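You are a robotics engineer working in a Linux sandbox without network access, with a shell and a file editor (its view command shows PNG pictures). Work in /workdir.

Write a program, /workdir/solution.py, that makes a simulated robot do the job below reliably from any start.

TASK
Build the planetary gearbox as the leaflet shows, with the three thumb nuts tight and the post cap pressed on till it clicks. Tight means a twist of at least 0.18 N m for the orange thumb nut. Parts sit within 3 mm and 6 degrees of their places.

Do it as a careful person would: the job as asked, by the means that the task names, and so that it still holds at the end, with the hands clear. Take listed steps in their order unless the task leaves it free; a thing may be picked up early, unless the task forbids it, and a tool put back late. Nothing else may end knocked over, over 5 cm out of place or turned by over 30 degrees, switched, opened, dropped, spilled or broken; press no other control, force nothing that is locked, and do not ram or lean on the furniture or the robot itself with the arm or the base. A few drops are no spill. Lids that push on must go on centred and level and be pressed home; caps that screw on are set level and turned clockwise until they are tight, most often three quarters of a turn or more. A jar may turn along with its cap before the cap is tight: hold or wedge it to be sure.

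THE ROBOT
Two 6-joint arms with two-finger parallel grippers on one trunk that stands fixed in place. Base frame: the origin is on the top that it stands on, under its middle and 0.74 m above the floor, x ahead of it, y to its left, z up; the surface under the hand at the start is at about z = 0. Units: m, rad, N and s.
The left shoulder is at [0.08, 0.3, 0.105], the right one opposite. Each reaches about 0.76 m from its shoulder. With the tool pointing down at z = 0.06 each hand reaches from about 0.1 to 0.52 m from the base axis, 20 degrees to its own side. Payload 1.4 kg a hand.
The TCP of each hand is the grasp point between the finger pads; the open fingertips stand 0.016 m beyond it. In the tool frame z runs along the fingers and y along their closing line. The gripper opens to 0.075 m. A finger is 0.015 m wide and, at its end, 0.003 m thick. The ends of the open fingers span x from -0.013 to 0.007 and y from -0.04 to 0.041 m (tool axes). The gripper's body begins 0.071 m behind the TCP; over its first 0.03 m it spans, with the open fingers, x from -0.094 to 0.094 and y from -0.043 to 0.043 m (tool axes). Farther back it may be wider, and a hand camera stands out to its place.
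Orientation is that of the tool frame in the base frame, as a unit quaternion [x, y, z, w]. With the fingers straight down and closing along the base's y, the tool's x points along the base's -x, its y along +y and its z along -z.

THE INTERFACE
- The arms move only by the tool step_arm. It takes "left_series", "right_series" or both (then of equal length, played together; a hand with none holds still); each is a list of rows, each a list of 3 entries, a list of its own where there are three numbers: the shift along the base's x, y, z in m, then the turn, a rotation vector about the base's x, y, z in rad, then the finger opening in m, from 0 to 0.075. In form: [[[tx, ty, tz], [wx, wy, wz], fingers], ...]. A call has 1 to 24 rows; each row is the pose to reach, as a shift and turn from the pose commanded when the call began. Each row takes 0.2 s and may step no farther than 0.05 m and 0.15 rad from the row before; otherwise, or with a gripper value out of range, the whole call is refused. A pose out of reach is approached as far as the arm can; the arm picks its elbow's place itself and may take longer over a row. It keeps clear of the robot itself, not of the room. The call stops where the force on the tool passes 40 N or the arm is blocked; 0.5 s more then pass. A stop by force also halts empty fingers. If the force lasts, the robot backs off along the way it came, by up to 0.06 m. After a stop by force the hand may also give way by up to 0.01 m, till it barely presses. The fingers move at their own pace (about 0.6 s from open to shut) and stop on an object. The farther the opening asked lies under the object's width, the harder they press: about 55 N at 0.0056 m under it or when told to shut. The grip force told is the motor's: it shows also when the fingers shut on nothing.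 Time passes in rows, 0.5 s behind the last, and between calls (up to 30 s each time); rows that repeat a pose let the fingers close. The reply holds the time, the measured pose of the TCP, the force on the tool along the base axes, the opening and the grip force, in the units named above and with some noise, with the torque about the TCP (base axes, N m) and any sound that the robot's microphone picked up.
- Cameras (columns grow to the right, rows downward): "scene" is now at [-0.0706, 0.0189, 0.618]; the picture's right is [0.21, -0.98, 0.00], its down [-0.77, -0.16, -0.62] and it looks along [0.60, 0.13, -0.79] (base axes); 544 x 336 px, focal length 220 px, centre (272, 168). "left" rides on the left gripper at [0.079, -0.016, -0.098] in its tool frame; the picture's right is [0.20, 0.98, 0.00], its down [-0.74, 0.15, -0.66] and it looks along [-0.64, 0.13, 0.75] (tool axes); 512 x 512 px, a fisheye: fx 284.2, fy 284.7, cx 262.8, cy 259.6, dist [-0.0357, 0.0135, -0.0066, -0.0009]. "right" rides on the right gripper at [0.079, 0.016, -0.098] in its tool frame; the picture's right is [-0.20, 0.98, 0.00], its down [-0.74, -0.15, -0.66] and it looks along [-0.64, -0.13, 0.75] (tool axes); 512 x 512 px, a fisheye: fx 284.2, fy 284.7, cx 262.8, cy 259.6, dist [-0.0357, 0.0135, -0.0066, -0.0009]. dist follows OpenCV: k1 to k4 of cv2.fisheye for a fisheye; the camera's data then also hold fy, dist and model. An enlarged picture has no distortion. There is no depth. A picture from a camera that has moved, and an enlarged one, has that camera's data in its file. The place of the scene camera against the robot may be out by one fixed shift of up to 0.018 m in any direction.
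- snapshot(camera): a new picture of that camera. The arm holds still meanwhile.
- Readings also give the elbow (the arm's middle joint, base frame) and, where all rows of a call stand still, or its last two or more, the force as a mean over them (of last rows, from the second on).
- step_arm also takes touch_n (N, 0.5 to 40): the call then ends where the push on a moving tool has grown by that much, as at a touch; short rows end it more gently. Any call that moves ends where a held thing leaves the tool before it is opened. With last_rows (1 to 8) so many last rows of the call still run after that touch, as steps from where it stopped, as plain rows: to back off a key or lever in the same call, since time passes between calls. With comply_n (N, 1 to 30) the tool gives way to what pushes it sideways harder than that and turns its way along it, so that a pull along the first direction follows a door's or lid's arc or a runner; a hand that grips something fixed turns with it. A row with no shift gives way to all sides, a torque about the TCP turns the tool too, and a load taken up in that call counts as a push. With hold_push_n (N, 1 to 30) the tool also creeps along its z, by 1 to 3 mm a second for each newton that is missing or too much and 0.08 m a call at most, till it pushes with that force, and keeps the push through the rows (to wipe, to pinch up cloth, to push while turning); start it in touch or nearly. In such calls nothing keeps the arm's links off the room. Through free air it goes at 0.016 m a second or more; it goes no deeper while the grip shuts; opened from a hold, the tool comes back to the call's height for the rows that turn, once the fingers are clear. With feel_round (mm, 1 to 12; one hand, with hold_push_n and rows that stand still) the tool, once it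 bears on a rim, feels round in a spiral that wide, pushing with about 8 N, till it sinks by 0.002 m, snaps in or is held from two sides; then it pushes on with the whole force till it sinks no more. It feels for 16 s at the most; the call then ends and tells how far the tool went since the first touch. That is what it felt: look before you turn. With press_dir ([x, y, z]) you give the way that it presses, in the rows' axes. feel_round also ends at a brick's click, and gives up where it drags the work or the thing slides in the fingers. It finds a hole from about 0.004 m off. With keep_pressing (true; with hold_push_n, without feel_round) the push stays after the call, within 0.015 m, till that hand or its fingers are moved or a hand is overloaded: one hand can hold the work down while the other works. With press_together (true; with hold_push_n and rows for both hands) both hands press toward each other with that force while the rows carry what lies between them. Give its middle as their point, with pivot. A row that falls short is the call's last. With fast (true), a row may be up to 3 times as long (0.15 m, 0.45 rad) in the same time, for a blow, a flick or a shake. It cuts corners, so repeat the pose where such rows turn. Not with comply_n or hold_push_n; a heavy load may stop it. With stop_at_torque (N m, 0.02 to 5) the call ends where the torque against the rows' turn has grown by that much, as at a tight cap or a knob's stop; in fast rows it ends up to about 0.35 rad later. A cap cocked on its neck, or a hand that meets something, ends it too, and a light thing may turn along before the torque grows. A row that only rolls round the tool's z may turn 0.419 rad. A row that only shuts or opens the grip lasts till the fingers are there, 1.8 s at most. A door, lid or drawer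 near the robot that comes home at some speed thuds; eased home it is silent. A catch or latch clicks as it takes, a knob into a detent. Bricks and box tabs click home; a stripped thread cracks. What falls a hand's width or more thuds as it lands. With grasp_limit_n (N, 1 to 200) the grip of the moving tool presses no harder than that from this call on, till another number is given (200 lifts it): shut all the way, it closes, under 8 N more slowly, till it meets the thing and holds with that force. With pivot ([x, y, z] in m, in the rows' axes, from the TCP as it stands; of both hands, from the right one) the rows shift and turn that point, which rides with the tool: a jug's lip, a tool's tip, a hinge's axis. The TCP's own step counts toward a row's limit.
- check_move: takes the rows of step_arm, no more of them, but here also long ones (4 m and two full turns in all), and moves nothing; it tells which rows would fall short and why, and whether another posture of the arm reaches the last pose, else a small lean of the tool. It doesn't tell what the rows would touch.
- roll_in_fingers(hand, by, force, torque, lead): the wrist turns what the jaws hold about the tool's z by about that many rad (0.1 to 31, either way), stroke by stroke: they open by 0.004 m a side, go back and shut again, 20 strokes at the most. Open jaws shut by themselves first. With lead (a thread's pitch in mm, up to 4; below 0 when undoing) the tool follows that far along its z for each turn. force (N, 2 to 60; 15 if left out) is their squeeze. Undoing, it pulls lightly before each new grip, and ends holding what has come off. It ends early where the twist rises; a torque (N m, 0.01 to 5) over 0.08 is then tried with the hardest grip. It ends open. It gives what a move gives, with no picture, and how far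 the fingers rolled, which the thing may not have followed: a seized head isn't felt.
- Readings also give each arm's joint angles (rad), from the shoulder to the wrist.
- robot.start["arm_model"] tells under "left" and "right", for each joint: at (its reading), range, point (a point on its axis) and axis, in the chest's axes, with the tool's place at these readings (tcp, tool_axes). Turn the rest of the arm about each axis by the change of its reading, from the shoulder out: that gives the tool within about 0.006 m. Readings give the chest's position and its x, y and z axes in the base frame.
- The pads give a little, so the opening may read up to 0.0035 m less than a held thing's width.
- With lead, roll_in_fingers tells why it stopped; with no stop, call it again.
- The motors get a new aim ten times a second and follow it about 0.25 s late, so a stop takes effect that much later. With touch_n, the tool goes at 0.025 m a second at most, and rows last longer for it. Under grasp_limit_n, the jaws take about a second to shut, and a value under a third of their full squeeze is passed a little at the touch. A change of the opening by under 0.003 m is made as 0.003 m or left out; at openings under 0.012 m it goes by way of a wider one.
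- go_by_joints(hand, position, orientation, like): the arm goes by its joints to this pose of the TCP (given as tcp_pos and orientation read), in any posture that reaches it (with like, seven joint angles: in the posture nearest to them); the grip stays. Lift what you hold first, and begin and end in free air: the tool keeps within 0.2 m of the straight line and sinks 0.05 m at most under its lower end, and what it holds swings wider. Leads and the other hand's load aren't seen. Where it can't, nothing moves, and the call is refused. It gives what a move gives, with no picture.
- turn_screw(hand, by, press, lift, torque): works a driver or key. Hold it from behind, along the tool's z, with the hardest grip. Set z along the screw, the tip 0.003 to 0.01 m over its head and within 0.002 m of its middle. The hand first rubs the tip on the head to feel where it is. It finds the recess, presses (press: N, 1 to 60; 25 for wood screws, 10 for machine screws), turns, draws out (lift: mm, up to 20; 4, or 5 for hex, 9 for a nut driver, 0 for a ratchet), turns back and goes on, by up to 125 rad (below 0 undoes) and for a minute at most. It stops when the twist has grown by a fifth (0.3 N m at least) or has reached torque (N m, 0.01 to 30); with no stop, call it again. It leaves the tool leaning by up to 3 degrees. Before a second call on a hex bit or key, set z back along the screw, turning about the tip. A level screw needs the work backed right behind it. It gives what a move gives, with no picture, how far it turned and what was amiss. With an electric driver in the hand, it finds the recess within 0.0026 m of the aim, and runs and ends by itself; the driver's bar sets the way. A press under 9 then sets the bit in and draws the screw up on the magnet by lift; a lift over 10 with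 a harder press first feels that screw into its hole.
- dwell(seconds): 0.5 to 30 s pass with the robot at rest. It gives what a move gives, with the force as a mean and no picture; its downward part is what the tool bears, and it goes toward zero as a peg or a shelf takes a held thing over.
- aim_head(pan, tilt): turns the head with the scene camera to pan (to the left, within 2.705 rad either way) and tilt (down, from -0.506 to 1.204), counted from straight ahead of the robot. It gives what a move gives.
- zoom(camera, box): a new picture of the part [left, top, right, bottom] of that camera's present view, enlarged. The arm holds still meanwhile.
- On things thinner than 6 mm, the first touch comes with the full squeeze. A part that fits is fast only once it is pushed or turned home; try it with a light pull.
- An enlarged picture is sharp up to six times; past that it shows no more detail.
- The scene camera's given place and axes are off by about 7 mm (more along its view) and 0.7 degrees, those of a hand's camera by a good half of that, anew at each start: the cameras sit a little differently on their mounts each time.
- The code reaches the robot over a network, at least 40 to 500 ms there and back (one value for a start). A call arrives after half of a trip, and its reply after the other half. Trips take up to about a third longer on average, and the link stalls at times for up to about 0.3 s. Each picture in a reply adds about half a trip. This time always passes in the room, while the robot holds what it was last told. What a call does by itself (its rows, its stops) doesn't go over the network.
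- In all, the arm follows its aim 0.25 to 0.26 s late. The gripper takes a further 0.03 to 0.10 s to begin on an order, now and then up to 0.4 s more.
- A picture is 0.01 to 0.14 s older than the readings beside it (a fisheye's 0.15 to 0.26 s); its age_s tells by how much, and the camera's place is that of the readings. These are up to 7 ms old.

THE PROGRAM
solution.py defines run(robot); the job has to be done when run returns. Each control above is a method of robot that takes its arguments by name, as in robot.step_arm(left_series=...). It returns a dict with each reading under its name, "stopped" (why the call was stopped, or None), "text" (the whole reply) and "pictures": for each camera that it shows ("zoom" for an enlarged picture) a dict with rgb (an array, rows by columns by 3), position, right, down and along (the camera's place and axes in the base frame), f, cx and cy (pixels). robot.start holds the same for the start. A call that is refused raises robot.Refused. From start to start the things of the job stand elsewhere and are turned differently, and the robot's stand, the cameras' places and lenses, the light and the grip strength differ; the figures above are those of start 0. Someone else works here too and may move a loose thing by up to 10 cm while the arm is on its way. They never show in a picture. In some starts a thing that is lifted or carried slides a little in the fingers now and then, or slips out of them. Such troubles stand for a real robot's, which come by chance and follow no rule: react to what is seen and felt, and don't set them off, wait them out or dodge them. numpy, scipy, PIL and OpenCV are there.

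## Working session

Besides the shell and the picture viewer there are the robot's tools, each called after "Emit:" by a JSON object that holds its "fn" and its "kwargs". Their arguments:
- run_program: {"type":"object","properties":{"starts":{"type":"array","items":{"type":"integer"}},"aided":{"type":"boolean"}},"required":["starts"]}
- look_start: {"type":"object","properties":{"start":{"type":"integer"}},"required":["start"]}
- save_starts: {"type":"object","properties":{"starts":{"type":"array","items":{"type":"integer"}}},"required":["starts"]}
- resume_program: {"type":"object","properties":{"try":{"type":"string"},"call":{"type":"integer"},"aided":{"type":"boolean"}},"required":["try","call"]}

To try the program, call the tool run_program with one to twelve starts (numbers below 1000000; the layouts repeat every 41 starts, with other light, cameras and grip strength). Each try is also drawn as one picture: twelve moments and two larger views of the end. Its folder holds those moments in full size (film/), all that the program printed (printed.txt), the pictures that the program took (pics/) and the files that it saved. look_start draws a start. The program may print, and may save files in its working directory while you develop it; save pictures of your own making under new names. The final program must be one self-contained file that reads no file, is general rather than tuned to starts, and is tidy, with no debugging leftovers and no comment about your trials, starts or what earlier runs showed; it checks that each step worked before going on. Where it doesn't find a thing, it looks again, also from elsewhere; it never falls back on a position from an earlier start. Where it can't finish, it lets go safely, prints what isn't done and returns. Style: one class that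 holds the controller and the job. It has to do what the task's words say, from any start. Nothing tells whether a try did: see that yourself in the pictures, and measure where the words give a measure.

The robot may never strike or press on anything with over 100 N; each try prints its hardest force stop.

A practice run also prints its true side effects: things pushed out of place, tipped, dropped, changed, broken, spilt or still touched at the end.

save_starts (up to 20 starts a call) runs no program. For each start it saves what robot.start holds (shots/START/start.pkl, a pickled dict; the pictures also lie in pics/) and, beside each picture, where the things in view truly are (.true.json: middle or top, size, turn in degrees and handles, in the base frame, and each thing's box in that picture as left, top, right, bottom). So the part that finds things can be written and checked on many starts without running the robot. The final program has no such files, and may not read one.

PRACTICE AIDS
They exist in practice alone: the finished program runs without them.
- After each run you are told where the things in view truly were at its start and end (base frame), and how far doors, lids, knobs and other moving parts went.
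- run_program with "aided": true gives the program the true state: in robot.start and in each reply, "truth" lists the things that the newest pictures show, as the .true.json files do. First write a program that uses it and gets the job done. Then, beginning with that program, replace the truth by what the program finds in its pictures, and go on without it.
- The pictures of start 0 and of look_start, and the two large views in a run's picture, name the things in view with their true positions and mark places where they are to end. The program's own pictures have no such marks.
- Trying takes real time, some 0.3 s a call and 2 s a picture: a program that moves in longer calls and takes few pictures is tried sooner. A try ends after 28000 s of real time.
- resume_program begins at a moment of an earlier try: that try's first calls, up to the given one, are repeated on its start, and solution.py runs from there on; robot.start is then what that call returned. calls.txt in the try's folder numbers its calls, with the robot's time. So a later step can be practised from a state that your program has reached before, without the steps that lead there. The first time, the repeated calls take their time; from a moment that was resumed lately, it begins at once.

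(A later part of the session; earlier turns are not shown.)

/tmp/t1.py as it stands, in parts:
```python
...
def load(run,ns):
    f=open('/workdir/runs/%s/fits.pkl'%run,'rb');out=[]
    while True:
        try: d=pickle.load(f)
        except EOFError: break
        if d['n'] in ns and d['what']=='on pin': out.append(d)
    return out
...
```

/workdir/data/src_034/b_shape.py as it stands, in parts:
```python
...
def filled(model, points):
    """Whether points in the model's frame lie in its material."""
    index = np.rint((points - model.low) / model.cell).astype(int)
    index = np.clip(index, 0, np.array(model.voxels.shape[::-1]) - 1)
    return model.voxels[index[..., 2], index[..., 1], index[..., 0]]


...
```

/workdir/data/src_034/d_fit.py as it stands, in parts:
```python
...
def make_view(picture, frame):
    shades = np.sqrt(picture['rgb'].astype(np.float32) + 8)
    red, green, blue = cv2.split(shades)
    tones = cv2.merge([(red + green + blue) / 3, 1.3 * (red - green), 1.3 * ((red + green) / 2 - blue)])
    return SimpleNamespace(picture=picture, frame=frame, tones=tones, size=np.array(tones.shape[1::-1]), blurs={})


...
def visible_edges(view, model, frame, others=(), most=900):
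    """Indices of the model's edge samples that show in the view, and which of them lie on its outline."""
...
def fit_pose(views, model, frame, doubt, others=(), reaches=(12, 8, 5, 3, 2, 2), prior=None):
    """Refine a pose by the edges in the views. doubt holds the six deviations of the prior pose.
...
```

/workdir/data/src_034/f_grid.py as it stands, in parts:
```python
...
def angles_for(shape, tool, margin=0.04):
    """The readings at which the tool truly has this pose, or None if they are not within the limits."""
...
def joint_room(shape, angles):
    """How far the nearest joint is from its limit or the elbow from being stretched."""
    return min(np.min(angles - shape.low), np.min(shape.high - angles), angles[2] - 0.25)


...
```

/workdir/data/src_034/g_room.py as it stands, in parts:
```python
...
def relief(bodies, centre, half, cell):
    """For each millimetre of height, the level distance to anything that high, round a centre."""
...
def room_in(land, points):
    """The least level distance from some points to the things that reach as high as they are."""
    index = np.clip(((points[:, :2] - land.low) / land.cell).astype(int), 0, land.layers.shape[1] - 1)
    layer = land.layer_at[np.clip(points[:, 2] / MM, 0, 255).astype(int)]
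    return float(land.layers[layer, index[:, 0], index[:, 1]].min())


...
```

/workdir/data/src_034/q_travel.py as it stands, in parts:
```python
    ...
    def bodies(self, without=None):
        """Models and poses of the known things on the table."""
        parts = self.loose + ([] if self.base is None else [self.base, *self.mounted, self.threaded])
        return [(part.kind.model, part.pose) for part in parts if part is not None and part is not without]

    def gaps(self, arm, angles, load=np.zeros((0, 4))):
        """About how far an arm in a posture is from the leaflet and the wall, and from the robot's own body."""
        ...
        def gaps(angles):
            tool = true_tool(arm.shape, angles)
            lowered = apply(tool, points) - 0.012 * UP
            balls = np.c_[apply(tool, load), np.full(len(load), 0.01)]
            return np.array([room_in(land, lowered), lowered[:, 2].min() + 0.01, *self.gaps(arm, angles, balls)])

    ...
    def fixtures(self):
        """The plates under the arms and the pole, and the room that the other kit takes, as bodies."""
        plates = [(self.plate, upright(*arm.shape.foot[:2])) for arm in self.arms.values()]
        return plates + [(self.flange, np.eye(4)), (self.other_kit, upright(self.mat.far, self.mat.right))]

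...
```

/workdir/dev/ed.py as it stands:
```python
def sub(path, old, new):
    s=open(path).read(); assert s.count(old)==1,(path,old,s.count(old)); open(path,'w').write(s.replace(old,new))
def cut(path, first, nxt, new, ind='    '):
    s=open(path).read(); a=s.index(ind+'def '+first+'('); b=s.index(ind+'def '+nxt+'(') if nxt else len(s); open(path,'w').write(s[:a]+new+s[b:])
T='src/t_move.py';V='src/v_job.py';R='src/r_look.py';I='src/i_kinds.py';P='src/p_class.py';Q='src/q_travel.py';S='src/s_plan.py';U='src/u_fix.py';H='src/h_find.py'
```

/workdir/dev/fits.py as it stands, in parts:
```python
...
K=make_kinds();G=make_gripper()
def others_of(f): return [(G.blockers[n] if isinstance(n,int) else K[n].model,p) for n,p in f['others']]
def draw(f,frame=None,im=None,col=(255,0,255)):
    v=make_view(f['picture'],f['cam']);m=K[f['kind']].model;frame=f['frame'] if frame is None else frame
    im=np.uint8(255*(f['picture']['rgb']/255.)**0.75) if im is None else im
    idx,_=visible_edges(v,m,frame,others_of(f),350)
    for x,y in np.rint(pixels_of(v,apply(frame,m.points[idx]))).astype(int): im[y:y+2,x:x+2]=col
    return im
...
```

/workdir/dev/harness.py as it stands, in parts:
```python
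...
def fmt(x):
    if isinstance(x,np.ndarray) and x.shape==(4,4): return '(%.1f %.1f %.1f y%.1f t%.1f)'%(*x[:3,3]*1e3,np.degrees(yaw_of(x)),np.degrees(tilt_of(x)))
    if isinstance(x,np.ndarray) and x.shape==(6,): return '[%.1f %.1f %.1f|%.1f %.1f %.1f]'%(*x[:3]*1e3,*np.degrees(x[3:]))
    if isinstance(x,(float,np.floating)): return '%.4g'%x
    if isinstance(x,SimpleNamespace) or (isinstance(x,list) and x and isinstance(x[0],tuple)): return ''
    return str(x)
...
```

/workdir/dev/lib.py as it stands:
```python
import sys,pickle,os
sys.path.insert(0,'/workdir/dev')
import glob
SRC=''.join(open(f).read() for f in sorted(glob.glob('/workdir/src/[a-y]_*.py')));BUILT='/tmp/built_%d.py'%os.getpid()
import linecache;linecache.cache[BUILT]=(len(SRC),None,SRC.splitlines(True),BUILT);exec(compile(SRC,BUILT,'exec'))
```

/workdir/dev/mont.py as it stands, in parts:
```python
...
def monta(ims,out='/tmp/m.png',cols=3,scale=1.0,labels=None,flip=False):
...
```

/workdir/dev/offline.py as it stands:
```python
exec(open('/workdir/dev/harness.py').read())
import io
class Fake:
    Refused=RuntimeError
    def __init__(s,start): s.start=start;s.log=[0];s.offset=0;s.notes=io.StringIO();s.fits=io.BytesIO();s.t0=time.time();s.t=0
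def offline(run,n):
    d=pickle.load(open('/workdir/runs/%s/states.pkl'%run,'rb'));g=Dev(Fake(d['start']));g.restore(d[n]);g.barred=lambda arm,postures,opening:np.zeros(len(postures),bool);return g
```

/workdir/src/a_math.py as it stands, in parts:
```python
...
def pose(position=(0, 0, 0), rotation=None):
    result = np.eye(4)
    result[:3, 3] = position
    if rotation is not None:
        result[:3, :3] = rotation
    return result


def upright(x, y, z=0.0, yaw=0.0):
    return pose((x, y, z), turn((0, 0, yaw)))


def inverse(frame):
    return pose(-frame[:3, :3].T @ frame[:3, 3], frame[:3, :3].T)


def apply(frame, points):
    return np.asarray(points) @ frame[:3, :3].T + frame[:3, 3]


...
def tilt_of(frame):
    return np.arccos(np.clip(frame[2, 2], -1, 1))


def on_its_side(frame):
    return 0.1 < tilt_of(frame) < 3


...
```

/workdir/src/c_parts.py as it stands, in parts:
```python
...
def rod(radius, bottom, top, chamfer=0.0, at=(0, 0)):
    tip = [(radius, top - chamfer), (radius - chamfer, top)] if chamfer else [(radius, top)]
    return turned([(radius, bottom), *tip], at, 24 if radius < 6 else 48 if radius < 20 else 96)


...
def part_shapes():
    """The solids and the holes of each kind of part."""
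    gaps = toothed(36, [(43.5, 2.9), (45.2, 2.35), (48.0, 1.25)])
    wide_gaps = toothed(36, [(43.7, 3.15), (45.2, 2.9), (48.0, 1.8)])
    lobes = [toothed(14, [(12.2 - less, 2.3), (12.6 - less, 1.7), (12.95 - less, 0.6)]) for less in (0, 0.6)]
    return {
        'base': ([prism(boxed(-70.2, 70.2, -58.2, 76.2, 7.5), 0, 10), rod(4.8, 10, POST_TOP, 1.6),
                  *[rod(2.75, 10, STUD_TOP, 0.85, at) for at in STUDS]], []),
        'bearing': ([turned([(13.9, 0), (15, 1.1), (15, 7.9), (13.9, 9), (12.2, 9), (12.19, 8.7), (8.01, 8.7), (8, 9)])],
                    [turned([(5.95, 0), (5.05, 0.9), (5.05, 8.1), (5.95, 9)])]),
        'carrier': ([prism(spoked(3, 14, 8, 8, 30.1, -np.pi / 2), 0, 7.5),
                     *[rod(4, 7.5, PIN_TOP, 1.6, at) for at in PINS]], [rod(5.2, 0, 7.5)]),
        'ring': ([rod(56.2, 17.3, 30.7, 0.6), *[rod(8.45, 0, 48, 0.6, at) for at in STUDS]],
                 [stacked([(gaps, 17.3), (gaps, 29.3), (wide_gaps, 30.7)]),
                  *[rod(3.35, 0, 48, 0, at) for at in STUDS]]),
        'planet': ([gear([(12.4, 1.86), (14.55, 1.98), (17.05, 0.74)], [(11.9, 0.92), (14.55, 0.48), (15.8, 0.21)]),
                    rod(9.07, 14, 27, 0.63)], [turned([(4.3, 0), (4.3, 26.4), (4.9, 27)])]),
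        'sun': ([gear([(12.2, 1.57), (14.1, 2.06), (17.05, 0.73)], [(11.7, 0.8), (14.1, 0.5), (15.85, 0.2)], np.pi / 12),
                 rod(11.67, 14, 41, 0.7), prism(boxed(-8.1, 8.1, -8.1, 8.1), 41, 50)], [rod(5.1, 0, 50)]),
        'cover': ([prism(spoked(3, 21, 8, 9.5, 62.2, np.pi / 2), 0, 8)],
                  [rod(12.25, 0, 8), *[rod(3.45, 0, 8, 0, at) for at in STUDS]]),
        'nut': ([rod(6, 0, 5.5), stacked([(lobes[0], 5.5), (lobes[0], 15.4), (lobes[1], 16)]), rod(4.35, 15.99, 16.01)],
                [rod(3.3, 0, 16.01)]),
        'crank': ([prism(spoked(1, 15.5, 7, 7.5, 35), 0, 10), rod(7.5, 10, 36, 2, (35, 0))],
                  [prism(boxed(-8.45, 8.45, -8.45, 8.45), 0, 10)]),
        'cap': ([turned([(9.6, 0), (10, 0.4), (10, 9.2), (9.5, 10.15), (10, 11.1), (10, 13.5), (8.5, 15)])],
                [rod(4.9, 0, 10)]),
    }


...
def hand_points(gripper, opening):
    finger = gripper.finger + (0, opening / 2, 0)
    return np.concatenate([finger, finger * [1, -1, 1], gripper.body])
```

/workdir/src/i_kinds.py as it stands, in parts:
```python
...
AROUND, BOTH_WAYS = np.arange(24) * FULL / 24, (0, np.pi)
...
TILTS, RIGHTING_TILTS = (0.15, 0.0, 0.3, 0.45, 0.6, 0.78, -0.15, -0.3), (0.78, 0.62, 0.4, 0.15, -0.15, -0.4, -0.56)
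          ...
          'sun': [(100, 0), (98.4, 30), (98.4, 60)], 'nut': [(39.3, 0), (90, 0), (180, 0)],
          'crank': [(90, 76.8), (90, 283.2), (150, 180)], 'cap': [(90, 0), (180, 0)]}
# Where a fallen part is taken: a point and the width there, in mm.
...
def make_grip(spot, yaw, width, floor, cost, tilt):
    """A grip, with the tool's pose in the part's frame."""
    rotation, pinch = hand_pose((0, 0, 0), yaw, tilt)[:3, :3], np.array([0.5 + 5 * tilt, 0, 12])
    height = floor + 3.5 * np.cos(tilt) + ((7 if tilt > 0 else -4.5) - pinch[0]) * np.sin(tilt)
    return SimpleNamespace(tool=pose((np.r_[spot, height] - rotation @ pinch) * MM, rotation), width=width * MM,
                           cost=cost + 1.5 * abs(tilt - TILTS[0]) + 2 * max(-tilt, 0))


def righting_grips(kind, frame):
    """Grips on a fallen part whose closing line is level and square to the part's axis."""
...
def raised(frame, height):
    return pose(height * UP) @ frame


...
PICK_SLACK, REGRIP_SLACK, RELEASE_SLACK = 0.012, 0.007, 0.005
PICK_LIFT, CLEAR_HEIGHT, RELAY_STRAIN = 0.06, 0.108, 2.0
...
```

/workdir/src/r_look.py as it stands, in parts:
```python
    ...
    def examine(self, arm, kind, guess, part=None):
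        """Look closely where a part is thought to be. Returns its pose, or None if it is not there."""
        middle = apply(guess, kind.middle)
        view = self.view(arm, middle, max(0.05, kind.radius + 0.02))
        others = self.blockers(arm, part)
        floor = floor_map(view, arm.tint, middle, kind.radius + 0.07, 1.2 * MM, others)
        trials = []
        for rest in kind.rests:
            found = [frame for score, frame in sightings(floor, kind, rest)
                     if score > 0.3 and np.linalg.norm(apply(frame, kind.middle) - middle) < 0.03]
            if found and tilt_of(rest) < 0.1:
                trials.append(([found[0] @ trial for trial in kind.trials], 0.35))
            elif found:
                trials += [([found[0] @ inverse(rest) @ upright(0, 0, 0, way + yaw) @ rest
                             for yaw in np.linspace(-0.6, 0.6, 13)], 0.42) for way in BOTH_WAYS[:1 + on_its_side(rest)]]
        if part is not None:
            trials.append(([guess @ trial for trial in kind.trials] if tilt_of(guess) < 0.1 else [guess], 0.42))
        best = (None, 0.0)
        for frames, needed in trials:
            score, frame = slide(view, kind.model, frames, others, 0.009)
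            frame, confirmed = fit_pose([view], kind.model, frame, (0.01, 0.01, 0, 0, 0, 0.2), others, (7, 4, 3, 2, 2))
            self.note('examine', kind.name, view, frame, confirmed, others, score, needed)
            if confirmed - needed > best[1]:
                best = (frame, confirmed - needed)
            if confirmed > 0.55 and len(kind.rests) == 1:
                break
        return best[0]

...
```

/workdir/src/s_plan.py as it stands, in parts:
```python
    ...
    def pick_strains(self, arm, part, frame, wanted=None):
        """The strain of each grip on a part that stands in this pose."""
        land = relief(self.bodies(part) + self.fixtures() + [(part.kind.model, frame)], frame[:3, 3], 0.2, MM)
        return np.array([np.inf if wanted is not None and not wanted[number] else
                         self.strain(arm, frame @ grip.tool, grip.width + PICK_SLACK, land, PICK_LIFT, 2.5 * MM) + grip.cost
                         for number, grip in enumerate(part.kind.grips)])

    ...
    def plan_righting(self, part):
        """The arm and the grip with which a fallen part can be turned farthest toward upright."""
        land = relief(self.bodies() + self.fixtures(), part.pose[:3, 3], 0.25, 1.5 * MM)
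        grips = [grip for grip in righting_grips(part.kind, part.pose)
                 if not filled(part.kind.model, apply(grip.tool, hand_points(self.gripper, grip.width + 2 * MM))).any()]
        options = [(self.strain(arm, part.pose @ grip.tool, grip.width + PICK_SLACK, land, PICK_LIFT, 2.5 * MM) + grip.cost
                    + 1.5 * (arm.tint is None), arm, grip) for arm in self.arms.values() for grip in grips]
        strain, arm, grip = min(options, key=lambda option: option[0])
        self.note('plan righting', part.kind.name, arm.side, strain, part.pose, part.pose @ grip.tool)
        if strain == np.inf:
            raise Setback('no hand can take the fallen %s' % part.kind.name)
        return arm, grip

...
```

```bash
cd /workdir; cat > /tmp/t4.py <<'E'
exec(open('/workdir/dev/offline.py').read())
from collections import Counter
for run,name in (('035_start85','sun'),('035_start85','crank'),('035_start88','planet'),('035_start89','crank'),('035_start97','sun')):
    d=pickle.load(open('/workdir/runs/%s/states.pkl'%run,'rb'));n=max(k for k in d if k!='start');g=offline(run,n)
    ps=[p for p in g.loose if p.kind.name==name and tilt_of(p.pose)>0.1]
    if not ps: print(run,name,'none');continue
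    p=ps[0];mid=apply(p.pose,p.kind.middle)
    print(run,name,fmt(p.pose),'axis',np.round(p.pose[:3,2],2).tolist(),'near',[(q.kind.name,int(1e3*np.linalg.norm(q.pose[:2,3]-mid[:2]))) for q in g.loose+[g.base] if q is not p and np.linalg.norm(q.pose[:2,3]-mid[:2])<0.14])
    land=relief(g.bodies()+g.fixtures(),p.pose[:3,3],0.25,1.5*MM);own=relief([(p.kind.model,p.pose)],p.pose[:3,3],0.25,1.5*MM);oth=relief(g.bodies(p)+g.fixtures(),p.pose[:3,3],0.25,1.5*MM)
    for k,grip in enumerate(righting_grips(p.kind,p.pose)):
        tool=p.pose@grip.tool;pts=apply(tool,hand_points(g.gripper,grip.width+PICK_SLACK))
        print('  ',k,RIGHTING_TILTS[k%7],'self',filled(p.kind.model,apply(grip.tool,hand_points(g.gripper,grip.width+2*MM))).any(),'ik',[[angles_for(a.shape,raised(tool,h),0.05) is not None for h in (0,.06)] for a in g.arms.values()],'own %.1f oth %.1f'%(room_in(own,pts)*1e3,room_in(oth,pts)*1e3),'tbl %.1f'%(1e3*np.min(pts[:,2]-0.1*np.linalg.norm(pts-tool[:3,3],axis=1))))
E
python /tmp/t4.py | sed 's/True/T/g; s/False/F/g'
```

```text
035_start85 sun (313.9 131.0 18.3 y119.0 t98.4) axis [-0.85, 0.51, -0.15] near [('nut', 83), ('cover', 111), ('nut', 66)]
   0 0.78 self F ik [[F, F], [F, F]] own 1.3 oth 35.2 tbl 1.1
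   1 0.62 self F ik [[F, F], [F, F]] own 2.2 oth 36.7 tbl 4.3
   2 0.4 self F ik [[F, F], [T, F]] own 2.2 oth 36.7 tbl 4.3
   3 0.15 self F ik [[F, F], [T, F]] own 1.3 oth 36.7 tbl 4.2
   4 -0.15 self F ik [[F, F], [F, F]] own 2.2 oth 35.5 tbl 4.3
   5 -0.4 self F ik [[F, F], [F, F]] own 2.2 oth 34.0 tbl 4.3
   6 -0.56 self F ik [[F, F], [F, F]] own 2.2 oth 31.9 tbl 4.3
   7 0.78 self F ik [[T, T], [F, F]] own 2.2 oth 36.4 tbl 1.1
   8 0.62 self F ik [[T, T], [F, F]] own 2.2 oth 36.4 tbl 4.3
   9 0.4 self F ik [[T, T], [F, F]] own 2.2 oth 36.4 tbl 4.3
   10 0.15 self F ik [[T, T], [T, F]] own 1.3 oth 35.2 tbl 4.2
   11 -0.15 self T ik [[T, T], [T, F]] own -0.8 oth 32.8 tbl 4.3
   12 -0.4 self T ik [[T, F], [T, F]] own -0.8 oth 30.7 tbl 4.3
   13 -0.56 self T ik [[F, F], [F, F]] own -0.8 oth 25.6 tbl 4.3
035_start85 crank (183.8 316.3 15.5 y-107.7 t90.0) axis [-1.0, 0.08, 0.0] near [('planet', 46), ('base', 136)]
   0 0.78 self F ik [[F, F], [F, F]] own -0.8 oth 0.8 tbl -4.2
   1 0.62 self F ik [[F, F], [F, F]] own 0.8 oth -0.8 tbl -0.8
   2 0.4 self F ik [[F, F], [F, F]] own 3.4 oth 0.8 tbl -0.8
   3 0.15 self F ik [[F, F], [F, F]] own 3.8 oth 27.8 tbl -0.8
   4 -0.15 self F ik [[F, F], [F, F]] own 2.2 oth 28.9 tbl -0.8
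   5 -0.4 self F ik [[F, F], [F, F]] own 2.2 oth 28.3 tbl -0.8
   6 -0.56 self F ik [[F, F], [F, F]] own 2.2 oth 20.3 tbl -0.8
   7 0.78 self F ik [[F, T], [F, F]] own 2.2 oth 9.8 tbl -4.2
   8 0.62 self F ik [[T, T], [F, F]] own 2.2 oth 27.7 tbl -0.8
   9 0.4 self F ik [[T, T], [F, F]] own 2.2 oth 28.6 tbl -0.8
   10 0.15 self F ik [[T, T], [F, F]] own 0.8 oth 28.6 tbl -0.8
   11 -0.15 self T ik [[T, T], [F, F]] own -0.8 oth 11.3 tbl -0.8
   12 -0.4 self T ik [[T, T], [F, F]] own -0.8 oth -0.8 tbl -0.8
   13 -0.56 self T ik [[T, T], [F, F]] own -0.8 oth -0.8 tbl -0.8
035_start88 planet (410.3 158.2 20.5 y131.5 t118.4) axis [-0.73, 0.49, -0.48] near [('ring', 106), ('nut', 129)]
   0 0.78 self F ik [[F, F], [F, F]] own 2.2 oth 16.0 tbl 3.8
   1 0.62 self F ik [[F, F], [F, F]] own 1.3 oth 13.6 tbl 6.5
   2 0.4 self F ik [[F, F], [F, F]] own 2.5 oth 12.4 tbl 6.5
   3 0.15 self F ik [[F, F], [F, F]] own 2.2 oth 12.1 tbl 6.4
   4 -0.15 self F ik [[F, F], [F, F]] own 2.2 oth 8.8 tbl 6.5
   5 -0.4 self F ik [[F, F], [F, F]] own 2.2 oth 0.8 tbl 6.5
   6 -0.56 self F ik [[F, F], [F, F]] own 2.2 oth -0.8 tbl 6.5
   7 0.78 self F ik [[T, T], [F, F]] own 2.2 oth 9.1 tbl 3.8
   8 0.62 self F ik [[T, T], [F, F]] own 2.2 oth 7.9 tbl 6.5
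   9 0.4 self F ik [[T, T], [F, F]] own 2.2 oth 7.9 tbl 6.5
   10 0.15 self F ik [[T, T], [F, F]] own 2.2 oth 10.0 tbl 6.4
   11 -0.15 self F ik [[T, F], [F, F]] own 2.2 oth 14.3 tbl 6.5
   12 -0.4 self F ik [[F, F], [F, F]] own 2.2 oth 18.4 tbl 6.5
   13 -0.56 self F ik [[F, F], [F, F]] own 2.2 oth 18.4 tbl 6.5
035_start89 crank (337.8 124.6 16.4 y-59.5 t150.0) axis [-0.25, 0.43, -0.87] near [('cap', 60), ('planet', 109), ('sun', 137)]
   0 0.78 self F ik [[F, F], [T, T]] own 2.2 oth -0.8 tbl -0.5
   1 0.62 self F ik [[F, F], [T, T]] own 2.5 oth -0.8 tbl 3.0
   2 0.4 self F ik [[F, F], [T, F]] own 2.5 oth 15.8 tbl 3.0
   3 0.15 self F ik [[F, F], [F, F]] own 2.2 oth 15.8 tbl 2.9
   4 -0.15 self F ik [[F, F], [F, F]] own 2.2 oth 12.7 tbl 3.0
   5 -0.4 self F ik [[F, F], [F, F]] own 2.2 oth 9.1 tbl 3.0
   6 -0.56 self F ik [[F, F], [F, F]] own 2.2 oth 8.8 tbl 3.0
   7 0.78 self F ik [[T, T], [F, F]] own 2.2 oth 15.8 tbl -0.5
   8 0.62 self F ik [[T, T], [F, F]] own 2.2 oth 15.8 tbl 3.0
   9 0.4 self F ik [[T, T], [F, F]] own 2.2 oth 15.8 tbl 3.0
   10 0.15 self F ik [[T, T], [F, F]] own 2.2 oth 15.8 tbl 2.9
   11 -0.15 self F ik [[T, T], [T, F]] own 2.2 oth 15.8 tbl 3.0
   12 -0.4 self T ik [[T, F], [T, T]] own -0.8 oth 15.8 tbl 3.0
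   13 -0.56 self T ik [[T, F], [T, T]] own -0.8 oth 13.0 tbl 3.0
035_start97 sun (263.1 53.4 18.5 y120.8 t100.0) axis [-0.5, 0.85, -0.17] near [('nut', 121), ('crank', 88), ('base', 133)]
   0 0.78 self F ik [[F, F], [T, T]] own 0.8 oth 10.9 tbl 0.6
   1 0.62 self F ik [[F, F], [T, T]] own 2.2 oth 23.8 tbl 3.7
   2 0.4 self F ik [[F, F], [T, T]] own 2.2 oth 21.7 tbl 3.7
   3 0.15 self F ik [[F, F], [T, T]] own 2.2 oth 20.2 tbl 3.7
   4 -0.15 self F ik [[F, F], [T, F]] own 2.2 oth 18.7 tbl 3.7
   5 -0.4 self F ik [[F, F], [F, F]] own 2.2 oth 17.8 tbl 3.7
   6 -0.56 self F ik [[F, F], [F, F]] own 2.2 oth 16.6 tbl 3.7
   7 0.78 self F ik [[T, T], [F, F]] own 1.3 oth 21.4 tbl 0.6
   8 0.62 self F ik [[T, T], [F, F]] own 2.2 oth 20.5 tbl 3.7
   9 0.4 self F ik [[T, T], [F, F]] own 2.2 oth 19.0 tbl 3.7
   10 0.15 self F ik [[T, T], [F, F]] own -0.8 oth 20.2 tbl 3.7
   11 -0.15 self T ik [[T, T], [T, T]] own -0.8 oth 20.2 tbl 3.7
   12 -0.4 self T ik [[T, F], [T, T]] own -0.8 oth 21.7 tbl 3.7
   13 -0.56 self T ik [[F, F], [T, T]] own -0.8 oth 21.7 tbl 3.7
```

```bash
cd /workdir; cat > /tmp/t5.py <<'E'
import sys;sys.argv=['x'];exec(open('/workdir/dev/fits.py').read().split("if __name__")[0])
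ims=[];lab=[]
for run,ns in (('035_start82',[399,407]),('035_start97',[124,128,291,295]),('035_start46',[141,234])):
    F=[f for f in load(run,ns) if f['what']=='examine']
    for n in ns:
        fs=[f for f in F if f['n']==n]
        im=np.uint8(255*(fs[0]['picture']['rgb']/255.)**0.6)
        ims.append(cv2.resize(im[::-1,::-1][128:384,128:384],(384,384)));lab.append('%s %d'%(run[-2:],n))
monta(ims,cols=4,labels=lab,scale=1)
E
python /tmp/t5.py
```

```text
(no output)
```

View /tmp/m.png

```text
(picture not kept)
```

```bash
cd /workdir; python - <<'E'
exec(open('dev/ed.py').read())
C='src/c_parts.py'
sub(C,"[rod(4.9, 0, 10)]","[rod(5.2, 0, 10)]")
sub(C,"""rod(4.35, 15.99, 16.01)],
                [rod(3.3, 0, 16.01)]),""","""rod(4.35, 15.99, 16.01),
                 rod(4.35, -0.01, 0.01)], [rod(3.3, -0.01, 16.01)]),""")
sub(S,"""part.pose[:3, 3], 0.25, 1.5 * MM)""","part.pose[:3, 3], 0.2, MM)")
sub(S,"""grip.width + PICK_SLACK, land, PICK_LIFT, 2.5 * MM) + grip.cost
                    + 1.5""","""grip.width + PICK_SLACK, land, PICK_LIFT, 2 * MM) + grip.cost
                    + 1.5""")
E
cat > /tmp/t6.py <<'E'
import sys;sys.argv=['x'];exec(open('/workdir/dev/fits.py').read().split("if __name__")[0])
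key={'nut':'nut','cap':'cap','planet':'planet gear','sun':'sun','crank':'crank'}
for run in sorted(glob.glob('/workdir/runs/035_*')):
    run=run.split('/')[-1];L=pickle.load(open('/workdir/runs/%s/log.pkl'%run,'rb'));G_={}
    for f in load(run):
        if f['what']=='examine' and f['kind'] in ('nut','cap','planet'): G_.setdefault((f['n'],f['kind']),[]).append(f)
    for (n,k),fs in G_.items():
        if len(fs)<3: continue
        T=[t for t in L[n][2].get('truth') or [] if key[k] in t['name']]
        if not T: continue
        t=min(T,key=lambda t:np.linalg.norm(np.array(t['centre'][:2])-fs[0]['frame'][:2,3]));d=np.linalg.norm(np.array(t['centre'][:2])-fs[0]['frame'][:2,3])
        v=make_view(fs[0]['picture'],fs[0]['cam']);o=others_of(fs[0]);best={}
        for f in fs:
            fr,c=fit_pose([v],K[k].model,f['frame'],(0.01,0.01,0,0,0,0.2),o,(3,2,2));N=len(visible_edges(v,K[k].model,fr,o)[0]);a=int(round(np.degrees(tilt_of(fr))))
            best[a]=max(best.get(a,(-9e9,)),(N*(c-0.35),c,N))
        s=sorted(best.items(),key=lambda x:-x[1][0])
        ok=abs(s[0][0]-t['tilt'])<10
        if not ok or t['tilt']>170 or s[0][1][0]<1.6*s[1][1][0] or s[0][1][1]<0.5: print(run[-2:],n,k,'truth',t['tilt'],'d%d'%(d*1e3),'OK' if ok else 'BAD',' '.join('%d:%.0f(%.2f,%d)'%(a,*b) for a,b in s[:3]))
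E
timeout 550 python /tmp/t6.py
```

```text
46 112 nut truth 90 d0 OK 90:60(0.47,488) 39:-21(0.31,494) 180:-44(0.26,489)
46 234 cap truth 0 d1 OK 0:67(0.55,337) 180:43(0.45,422) 90:-21(0.28,310)
46 353 planet truth 118 d164 BAD 90:-101(0.24,900) 118:-155(0.08,578) 180:-171(0.16,900)
82 332 cap truth 0 d253 BAD 90:-36(0.23,290) 0:-59(0.16,312) 180:-82(0.13,377)
82 399 nut truth 180 d12 OK 180:179(0.72,483) 0:58(0.46,515) 39:-20(0.31,518)
82 407 nut truth 180 d13 BAD 0:241(0.78,563) 180:236(0.79,541) 90:8(0.37,516)
83 101 planet truth 117 d198 BAD 90:-112(0.23,900) 180:-155(0.18,900) 0:-188(0.14,900)
83 142 nut truth 0 d6 OK 0:292(0.88,555) 180:185(0.69,540) 39:64(0.48,506)
83 144 planet truth 0 d146 BAD 180:-147(0.19,900) 118:-163(0.17,900) 90:-170(0.16,900)
88 116 cap truth 86 d10 OK 90:-27(0.26,309) 0:-47(0.20,322) 180:-61(0.20,409)
88 120 cap truth 86 d3 OK 90:-24(0.27,313) 180:-65(0.17,368) 0:-72(0.12,312)
88 214 cap truth 90 d4 OK 90:-21(0.28,305) 0:-65(0.15,325) 180:-67(0.19,413)
97 124 nut truth 180 d4 OK 180:208(0.76,504) 0:117(0.58,513) 39:-9(0.33,538)
97 128 nut truth 180 d4 BAD 0:252(0.81,552) 180:251(0.83,528) 90:54(0.45,518)
97 261 cap truth 86 d4 OK 90:35(0.47,301) 0:-29(0.27,351) 180:-55(0.22,442)
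97 265 cap truth 86 d6 OK 90:28(0.44,303) 180:-33(0.27,436) 0:-35(0.25,338)
97 291 cap truth 180 d1 OK 180:110(0.60,436) 0:47(0.49,333) 90:1(0.35,369)
97 295 cap truth 180 d2 OK 180:93(0.60,371) 0:66(0.57,304) 90:6(0.37,305)
```

```bash
cd /workdir; cat > /tmp/t5.py <<'E'
import sys;sys.argv=['x'];exec(open('/workdir/dev/fits.py').read().split("if __name__")[0])
ims=[];lab=[]
for run,ns in (('035_start88',[116,120,214]),('035_start85',[134]),('035_start89',[181,219,229,238])):
    F=[f for f in load(run,ns) if f['what']=='examine']
    for n in ns:
        fs=[f for f in F if f['n']==n and tilt_of(f['frame'])>1];f=max(fs,key=lambda f:f['conf'])
        ims.append(cv2.resize(draw(f)[::-1,::-1][96:416,96:416],(384,384)));lab.append('%s %d %.2f'%(run[-2:],n,f['conf']))
monta(ims,cols=4,labels=lab,scale=1)
E
python /tmp/t5.py
```

```text
Traceback (most recent call last):
  File "/tmp/t5.py", line 6, in <module>
    fs=[f for f in F if f['n']==n and tilt_of(f['frame'])>1];f=max(fs,key=lambda f:f['conf'])
                                                               ~~~^^^^^^^^^^^^^^^^^^^^^^^^^^^
ValueError: max() iterable argument is empty
```

View /tmp/m.png

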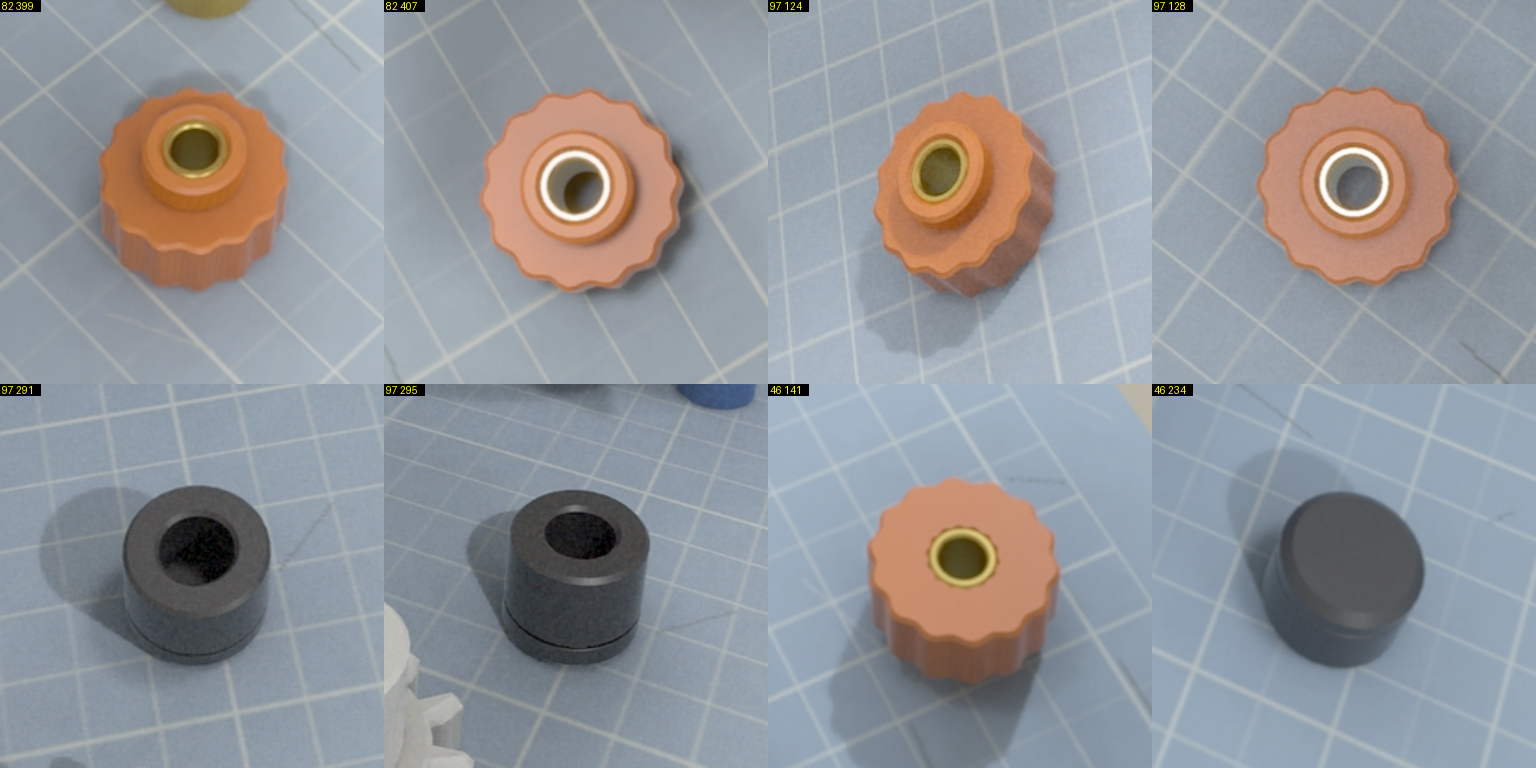

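```bash
cd /workdir; cat > /tmp/t5.py <<'E'
import sys;sys.argv=['x'];exec(open('/workdir/dev/fits.py').read().split("if __name__")[0])
ims=[];lab=[]
for run,ns in (('035_start88',[116,120,214]),('035_start85',[132,133,134]),('035_start89',[180,181,218,219,228,229,237,238])):
    F=[f for f in load(run,ns) if f['what']=='examine']
    for n in ns:
        fs=[f for f in F if f['n']==n and tilt_of(f['frame'])>1]
        if not fs: continue
        f=max(fs,key=lambda f:f['conf'])
        ims.append(cv2.resize(draw(f)[::-1,::-1][96:416,96:416],(300,300)));lab.append('%s %d %.2f'%(run[-2:],n,f['conf']))
monta(ims[:10],cols=5,labels=lab[:10],scale=1)
E
python /tmp/t5.py && echo ok
```

```text
ok
```

View /tmp/m.png

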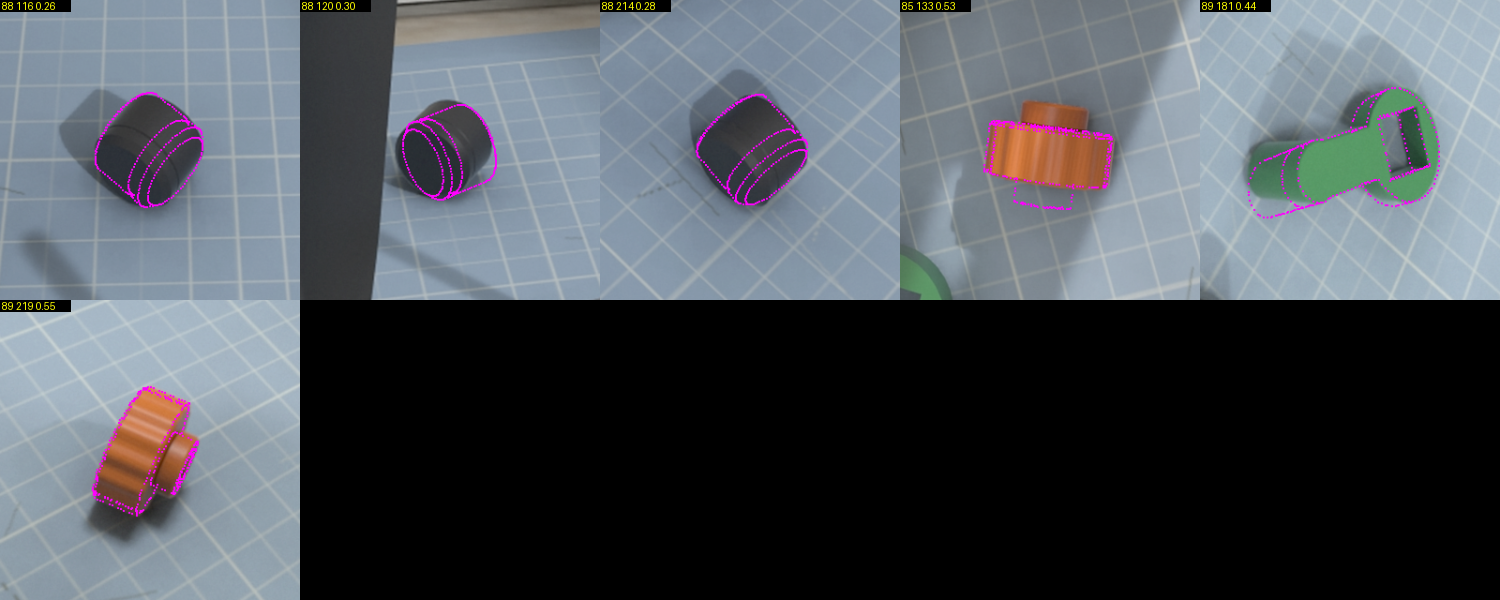

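```bash
cd /workdir; python - <<'E'
exec(open('dev/ed.py').read())
sub(R,"""                trials += [([found[0] @ inverse(rest) @ upright(0, 0, 0, way + yaw) @ rest
                             for yaw in np.linspace(-0.6, 0.6, 13)], 0.42) for way in BOTH_WAYS[:1 + on_its_side(rest)]]
""","""                trials += [([found[0] @ inverse(rest) @ upright(0, 0, 0, way + yaw) @ rest for yaw in np.linspace(-0.5, 0.5, 11)],
                            0.42) for way in (AROUND[::4] if on_its_side(rest) else [0])]
""")
sub(R,"""            if confirmed - needed > best[1]:
                best = (frame, confirmed - needed)
""","""            expected = part is not None and frame[:3, 2] @ guess[:3, 2] > 0.9
            merit = len(visible_edges(view, kind.model, frame, others)[0]) * (confirmed - 0.3 + 0.06 * expected)
            if confirmed > needed and merit > best[1]:
                best = (frame, merit)
""")
sub(I,"(150, 180)]","(150, 172), (150, 188)]")
E
cat > /tmp/t7.py <<'E'
exec(open('/workdir/dev/offline.py').read())
g=offline('034_start88',1407)
p=[p for p in g.loose if p.kind.name=='nut'];print([fmt(q.pose) for q in p],[ (q.kind.name,fmt(q.pose)) for q in g.loose])
p=min(p,key=lambda q:q.pose[1,3])
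for side,arm in g.arms.items():
    s=g.pick_strains(arm,p,p.pose);print(side,arm.tint is not None,np.sum(s<np.inf),[(round(s[k],2),k//len(TILTS)*15,TILTS[k%len(TILTS)], round(1e3*g.gaps(arm,angles_for(arm.shape,p.pose@p.kind.grips[k].tool))[1])) for k in np.argsort(s)[:8] if s[k]<np.inf])
arm=g.arms['left']
for tilt in (0.6,0.7,0.78,0.85):
    for yaw in np.radians([-100,-90,-80,-70]):
        t=upright(*p.pose[:2,3])@make_grip((0,0),yaw,25.5,5.5,0,tilt).tool
        a=[angles_for(arm.shape,raised(t,h),0.0) for h in (0,0.03,0.06)]
        print(tilt,round(np.degrees(yaw)),[None if x is None else round(joint_room(arm.shape,x),2) for x in a],a[0] is not None and np.round(g.gaps(arm,a[0]),3).tolist())
E
python /tmp/t7.py; awk '$1>=1407 && $1<=1760' runs/034_start88/notes.txt | head -20 | cut -c1-140; grep -n "check_move" runs/034_start88/calls.txt | wc -l
```

```text
['(148.7 -326.6 0.0 y21.3 t0.0)'] [('cap', '(322.4 -89.1 -0.0 y-2.4 t0.0)'), ('crank', '(166.3 -198.0 -0.0 y158.1 t0.0)'), ('nut', '(148.7 -326.6 0.0 y21.3 t0.0)')]
left True 0 []
right False 45 [(np.float64(0.88), np.int64(285), 0.0, 8), (np.float64(1.05), np.int64(285), 0.15, -1), (np.float64(1.06), np.int64(15), 0.0, -2), (np.float64(1.21), np.int64(270), 0.0, 0), (np.float64(1.29), np.int64(15), 0.15, -10), (np.float64(1.4), np.int64(30), 0.0, -10), (np.float64(1.44), np.int64(270), -0.15, 10), (np.float64(1.45), np.int64(270), 0.15, -10)]
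0.6 -100 [None, None, None] False
0.6 -90 [None, None, None] False
0.6 -80 [None, None, None] False
0.6 -70 [None, None, None] False
0.7 -100 [np.float64(0.04), None, None] [0.27, -0.022]
0.7 -90 [np.float64(0.15), None, None] [0.267, -0.026]
0.7 -80 [np.float64(0.17), None, None] [0.267, -0.031]
0.7 -70 [np.float64(0.12), None, None] [0.269, -0.034]
0.78 -100 [np.float64(0.36), np.float64(0.24), np.float64(0.06)] [0.259, -0.025]
0.78 -90 [np.float64(0.43), np.float64(0.32), np.float64(0.17)] [0.256, -0.024]
0.78 -80 [np.float64(0.44), np.float64(0.34), np.float64(0.2)] [0.256, -0.03]
0.78 -70 [np.float64(0.4), np.float64(0.3), np.float64(0.14)] [0.258, -0.034]
0.85 -100 [np.float64(0.53), np.float64(0.45), np.float64(0.34)] [0.252, -0.025]
0.85 -90 [np.float64(0.59), np.float64(0.52), np.float64(0.41)] [0.249, -0.027]
0.85 -80 [np.float64(0.61), np.float64(0.53), np.float64(0.43)] [0.25, -0.028]
0.85 -70 [np.float64(0.57), np.float64(0.5), np.float64(0.39)] [0.252, -0.036]
1407 on pin nut  (234.6 86.3 65.7 y-56.9 t0.3) 0.7324  [-0.1 0.2 -0.5|-0.2 0.2 18.7]
1407 CHECKPOINT nut t= 1461 real 2472 cpu 43.79
1746 plan nut left inf (261.5 -18.2 66.0 y-75.6 t0.0)
1746 SETBACK no hand can take the nut to its place
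3856
```

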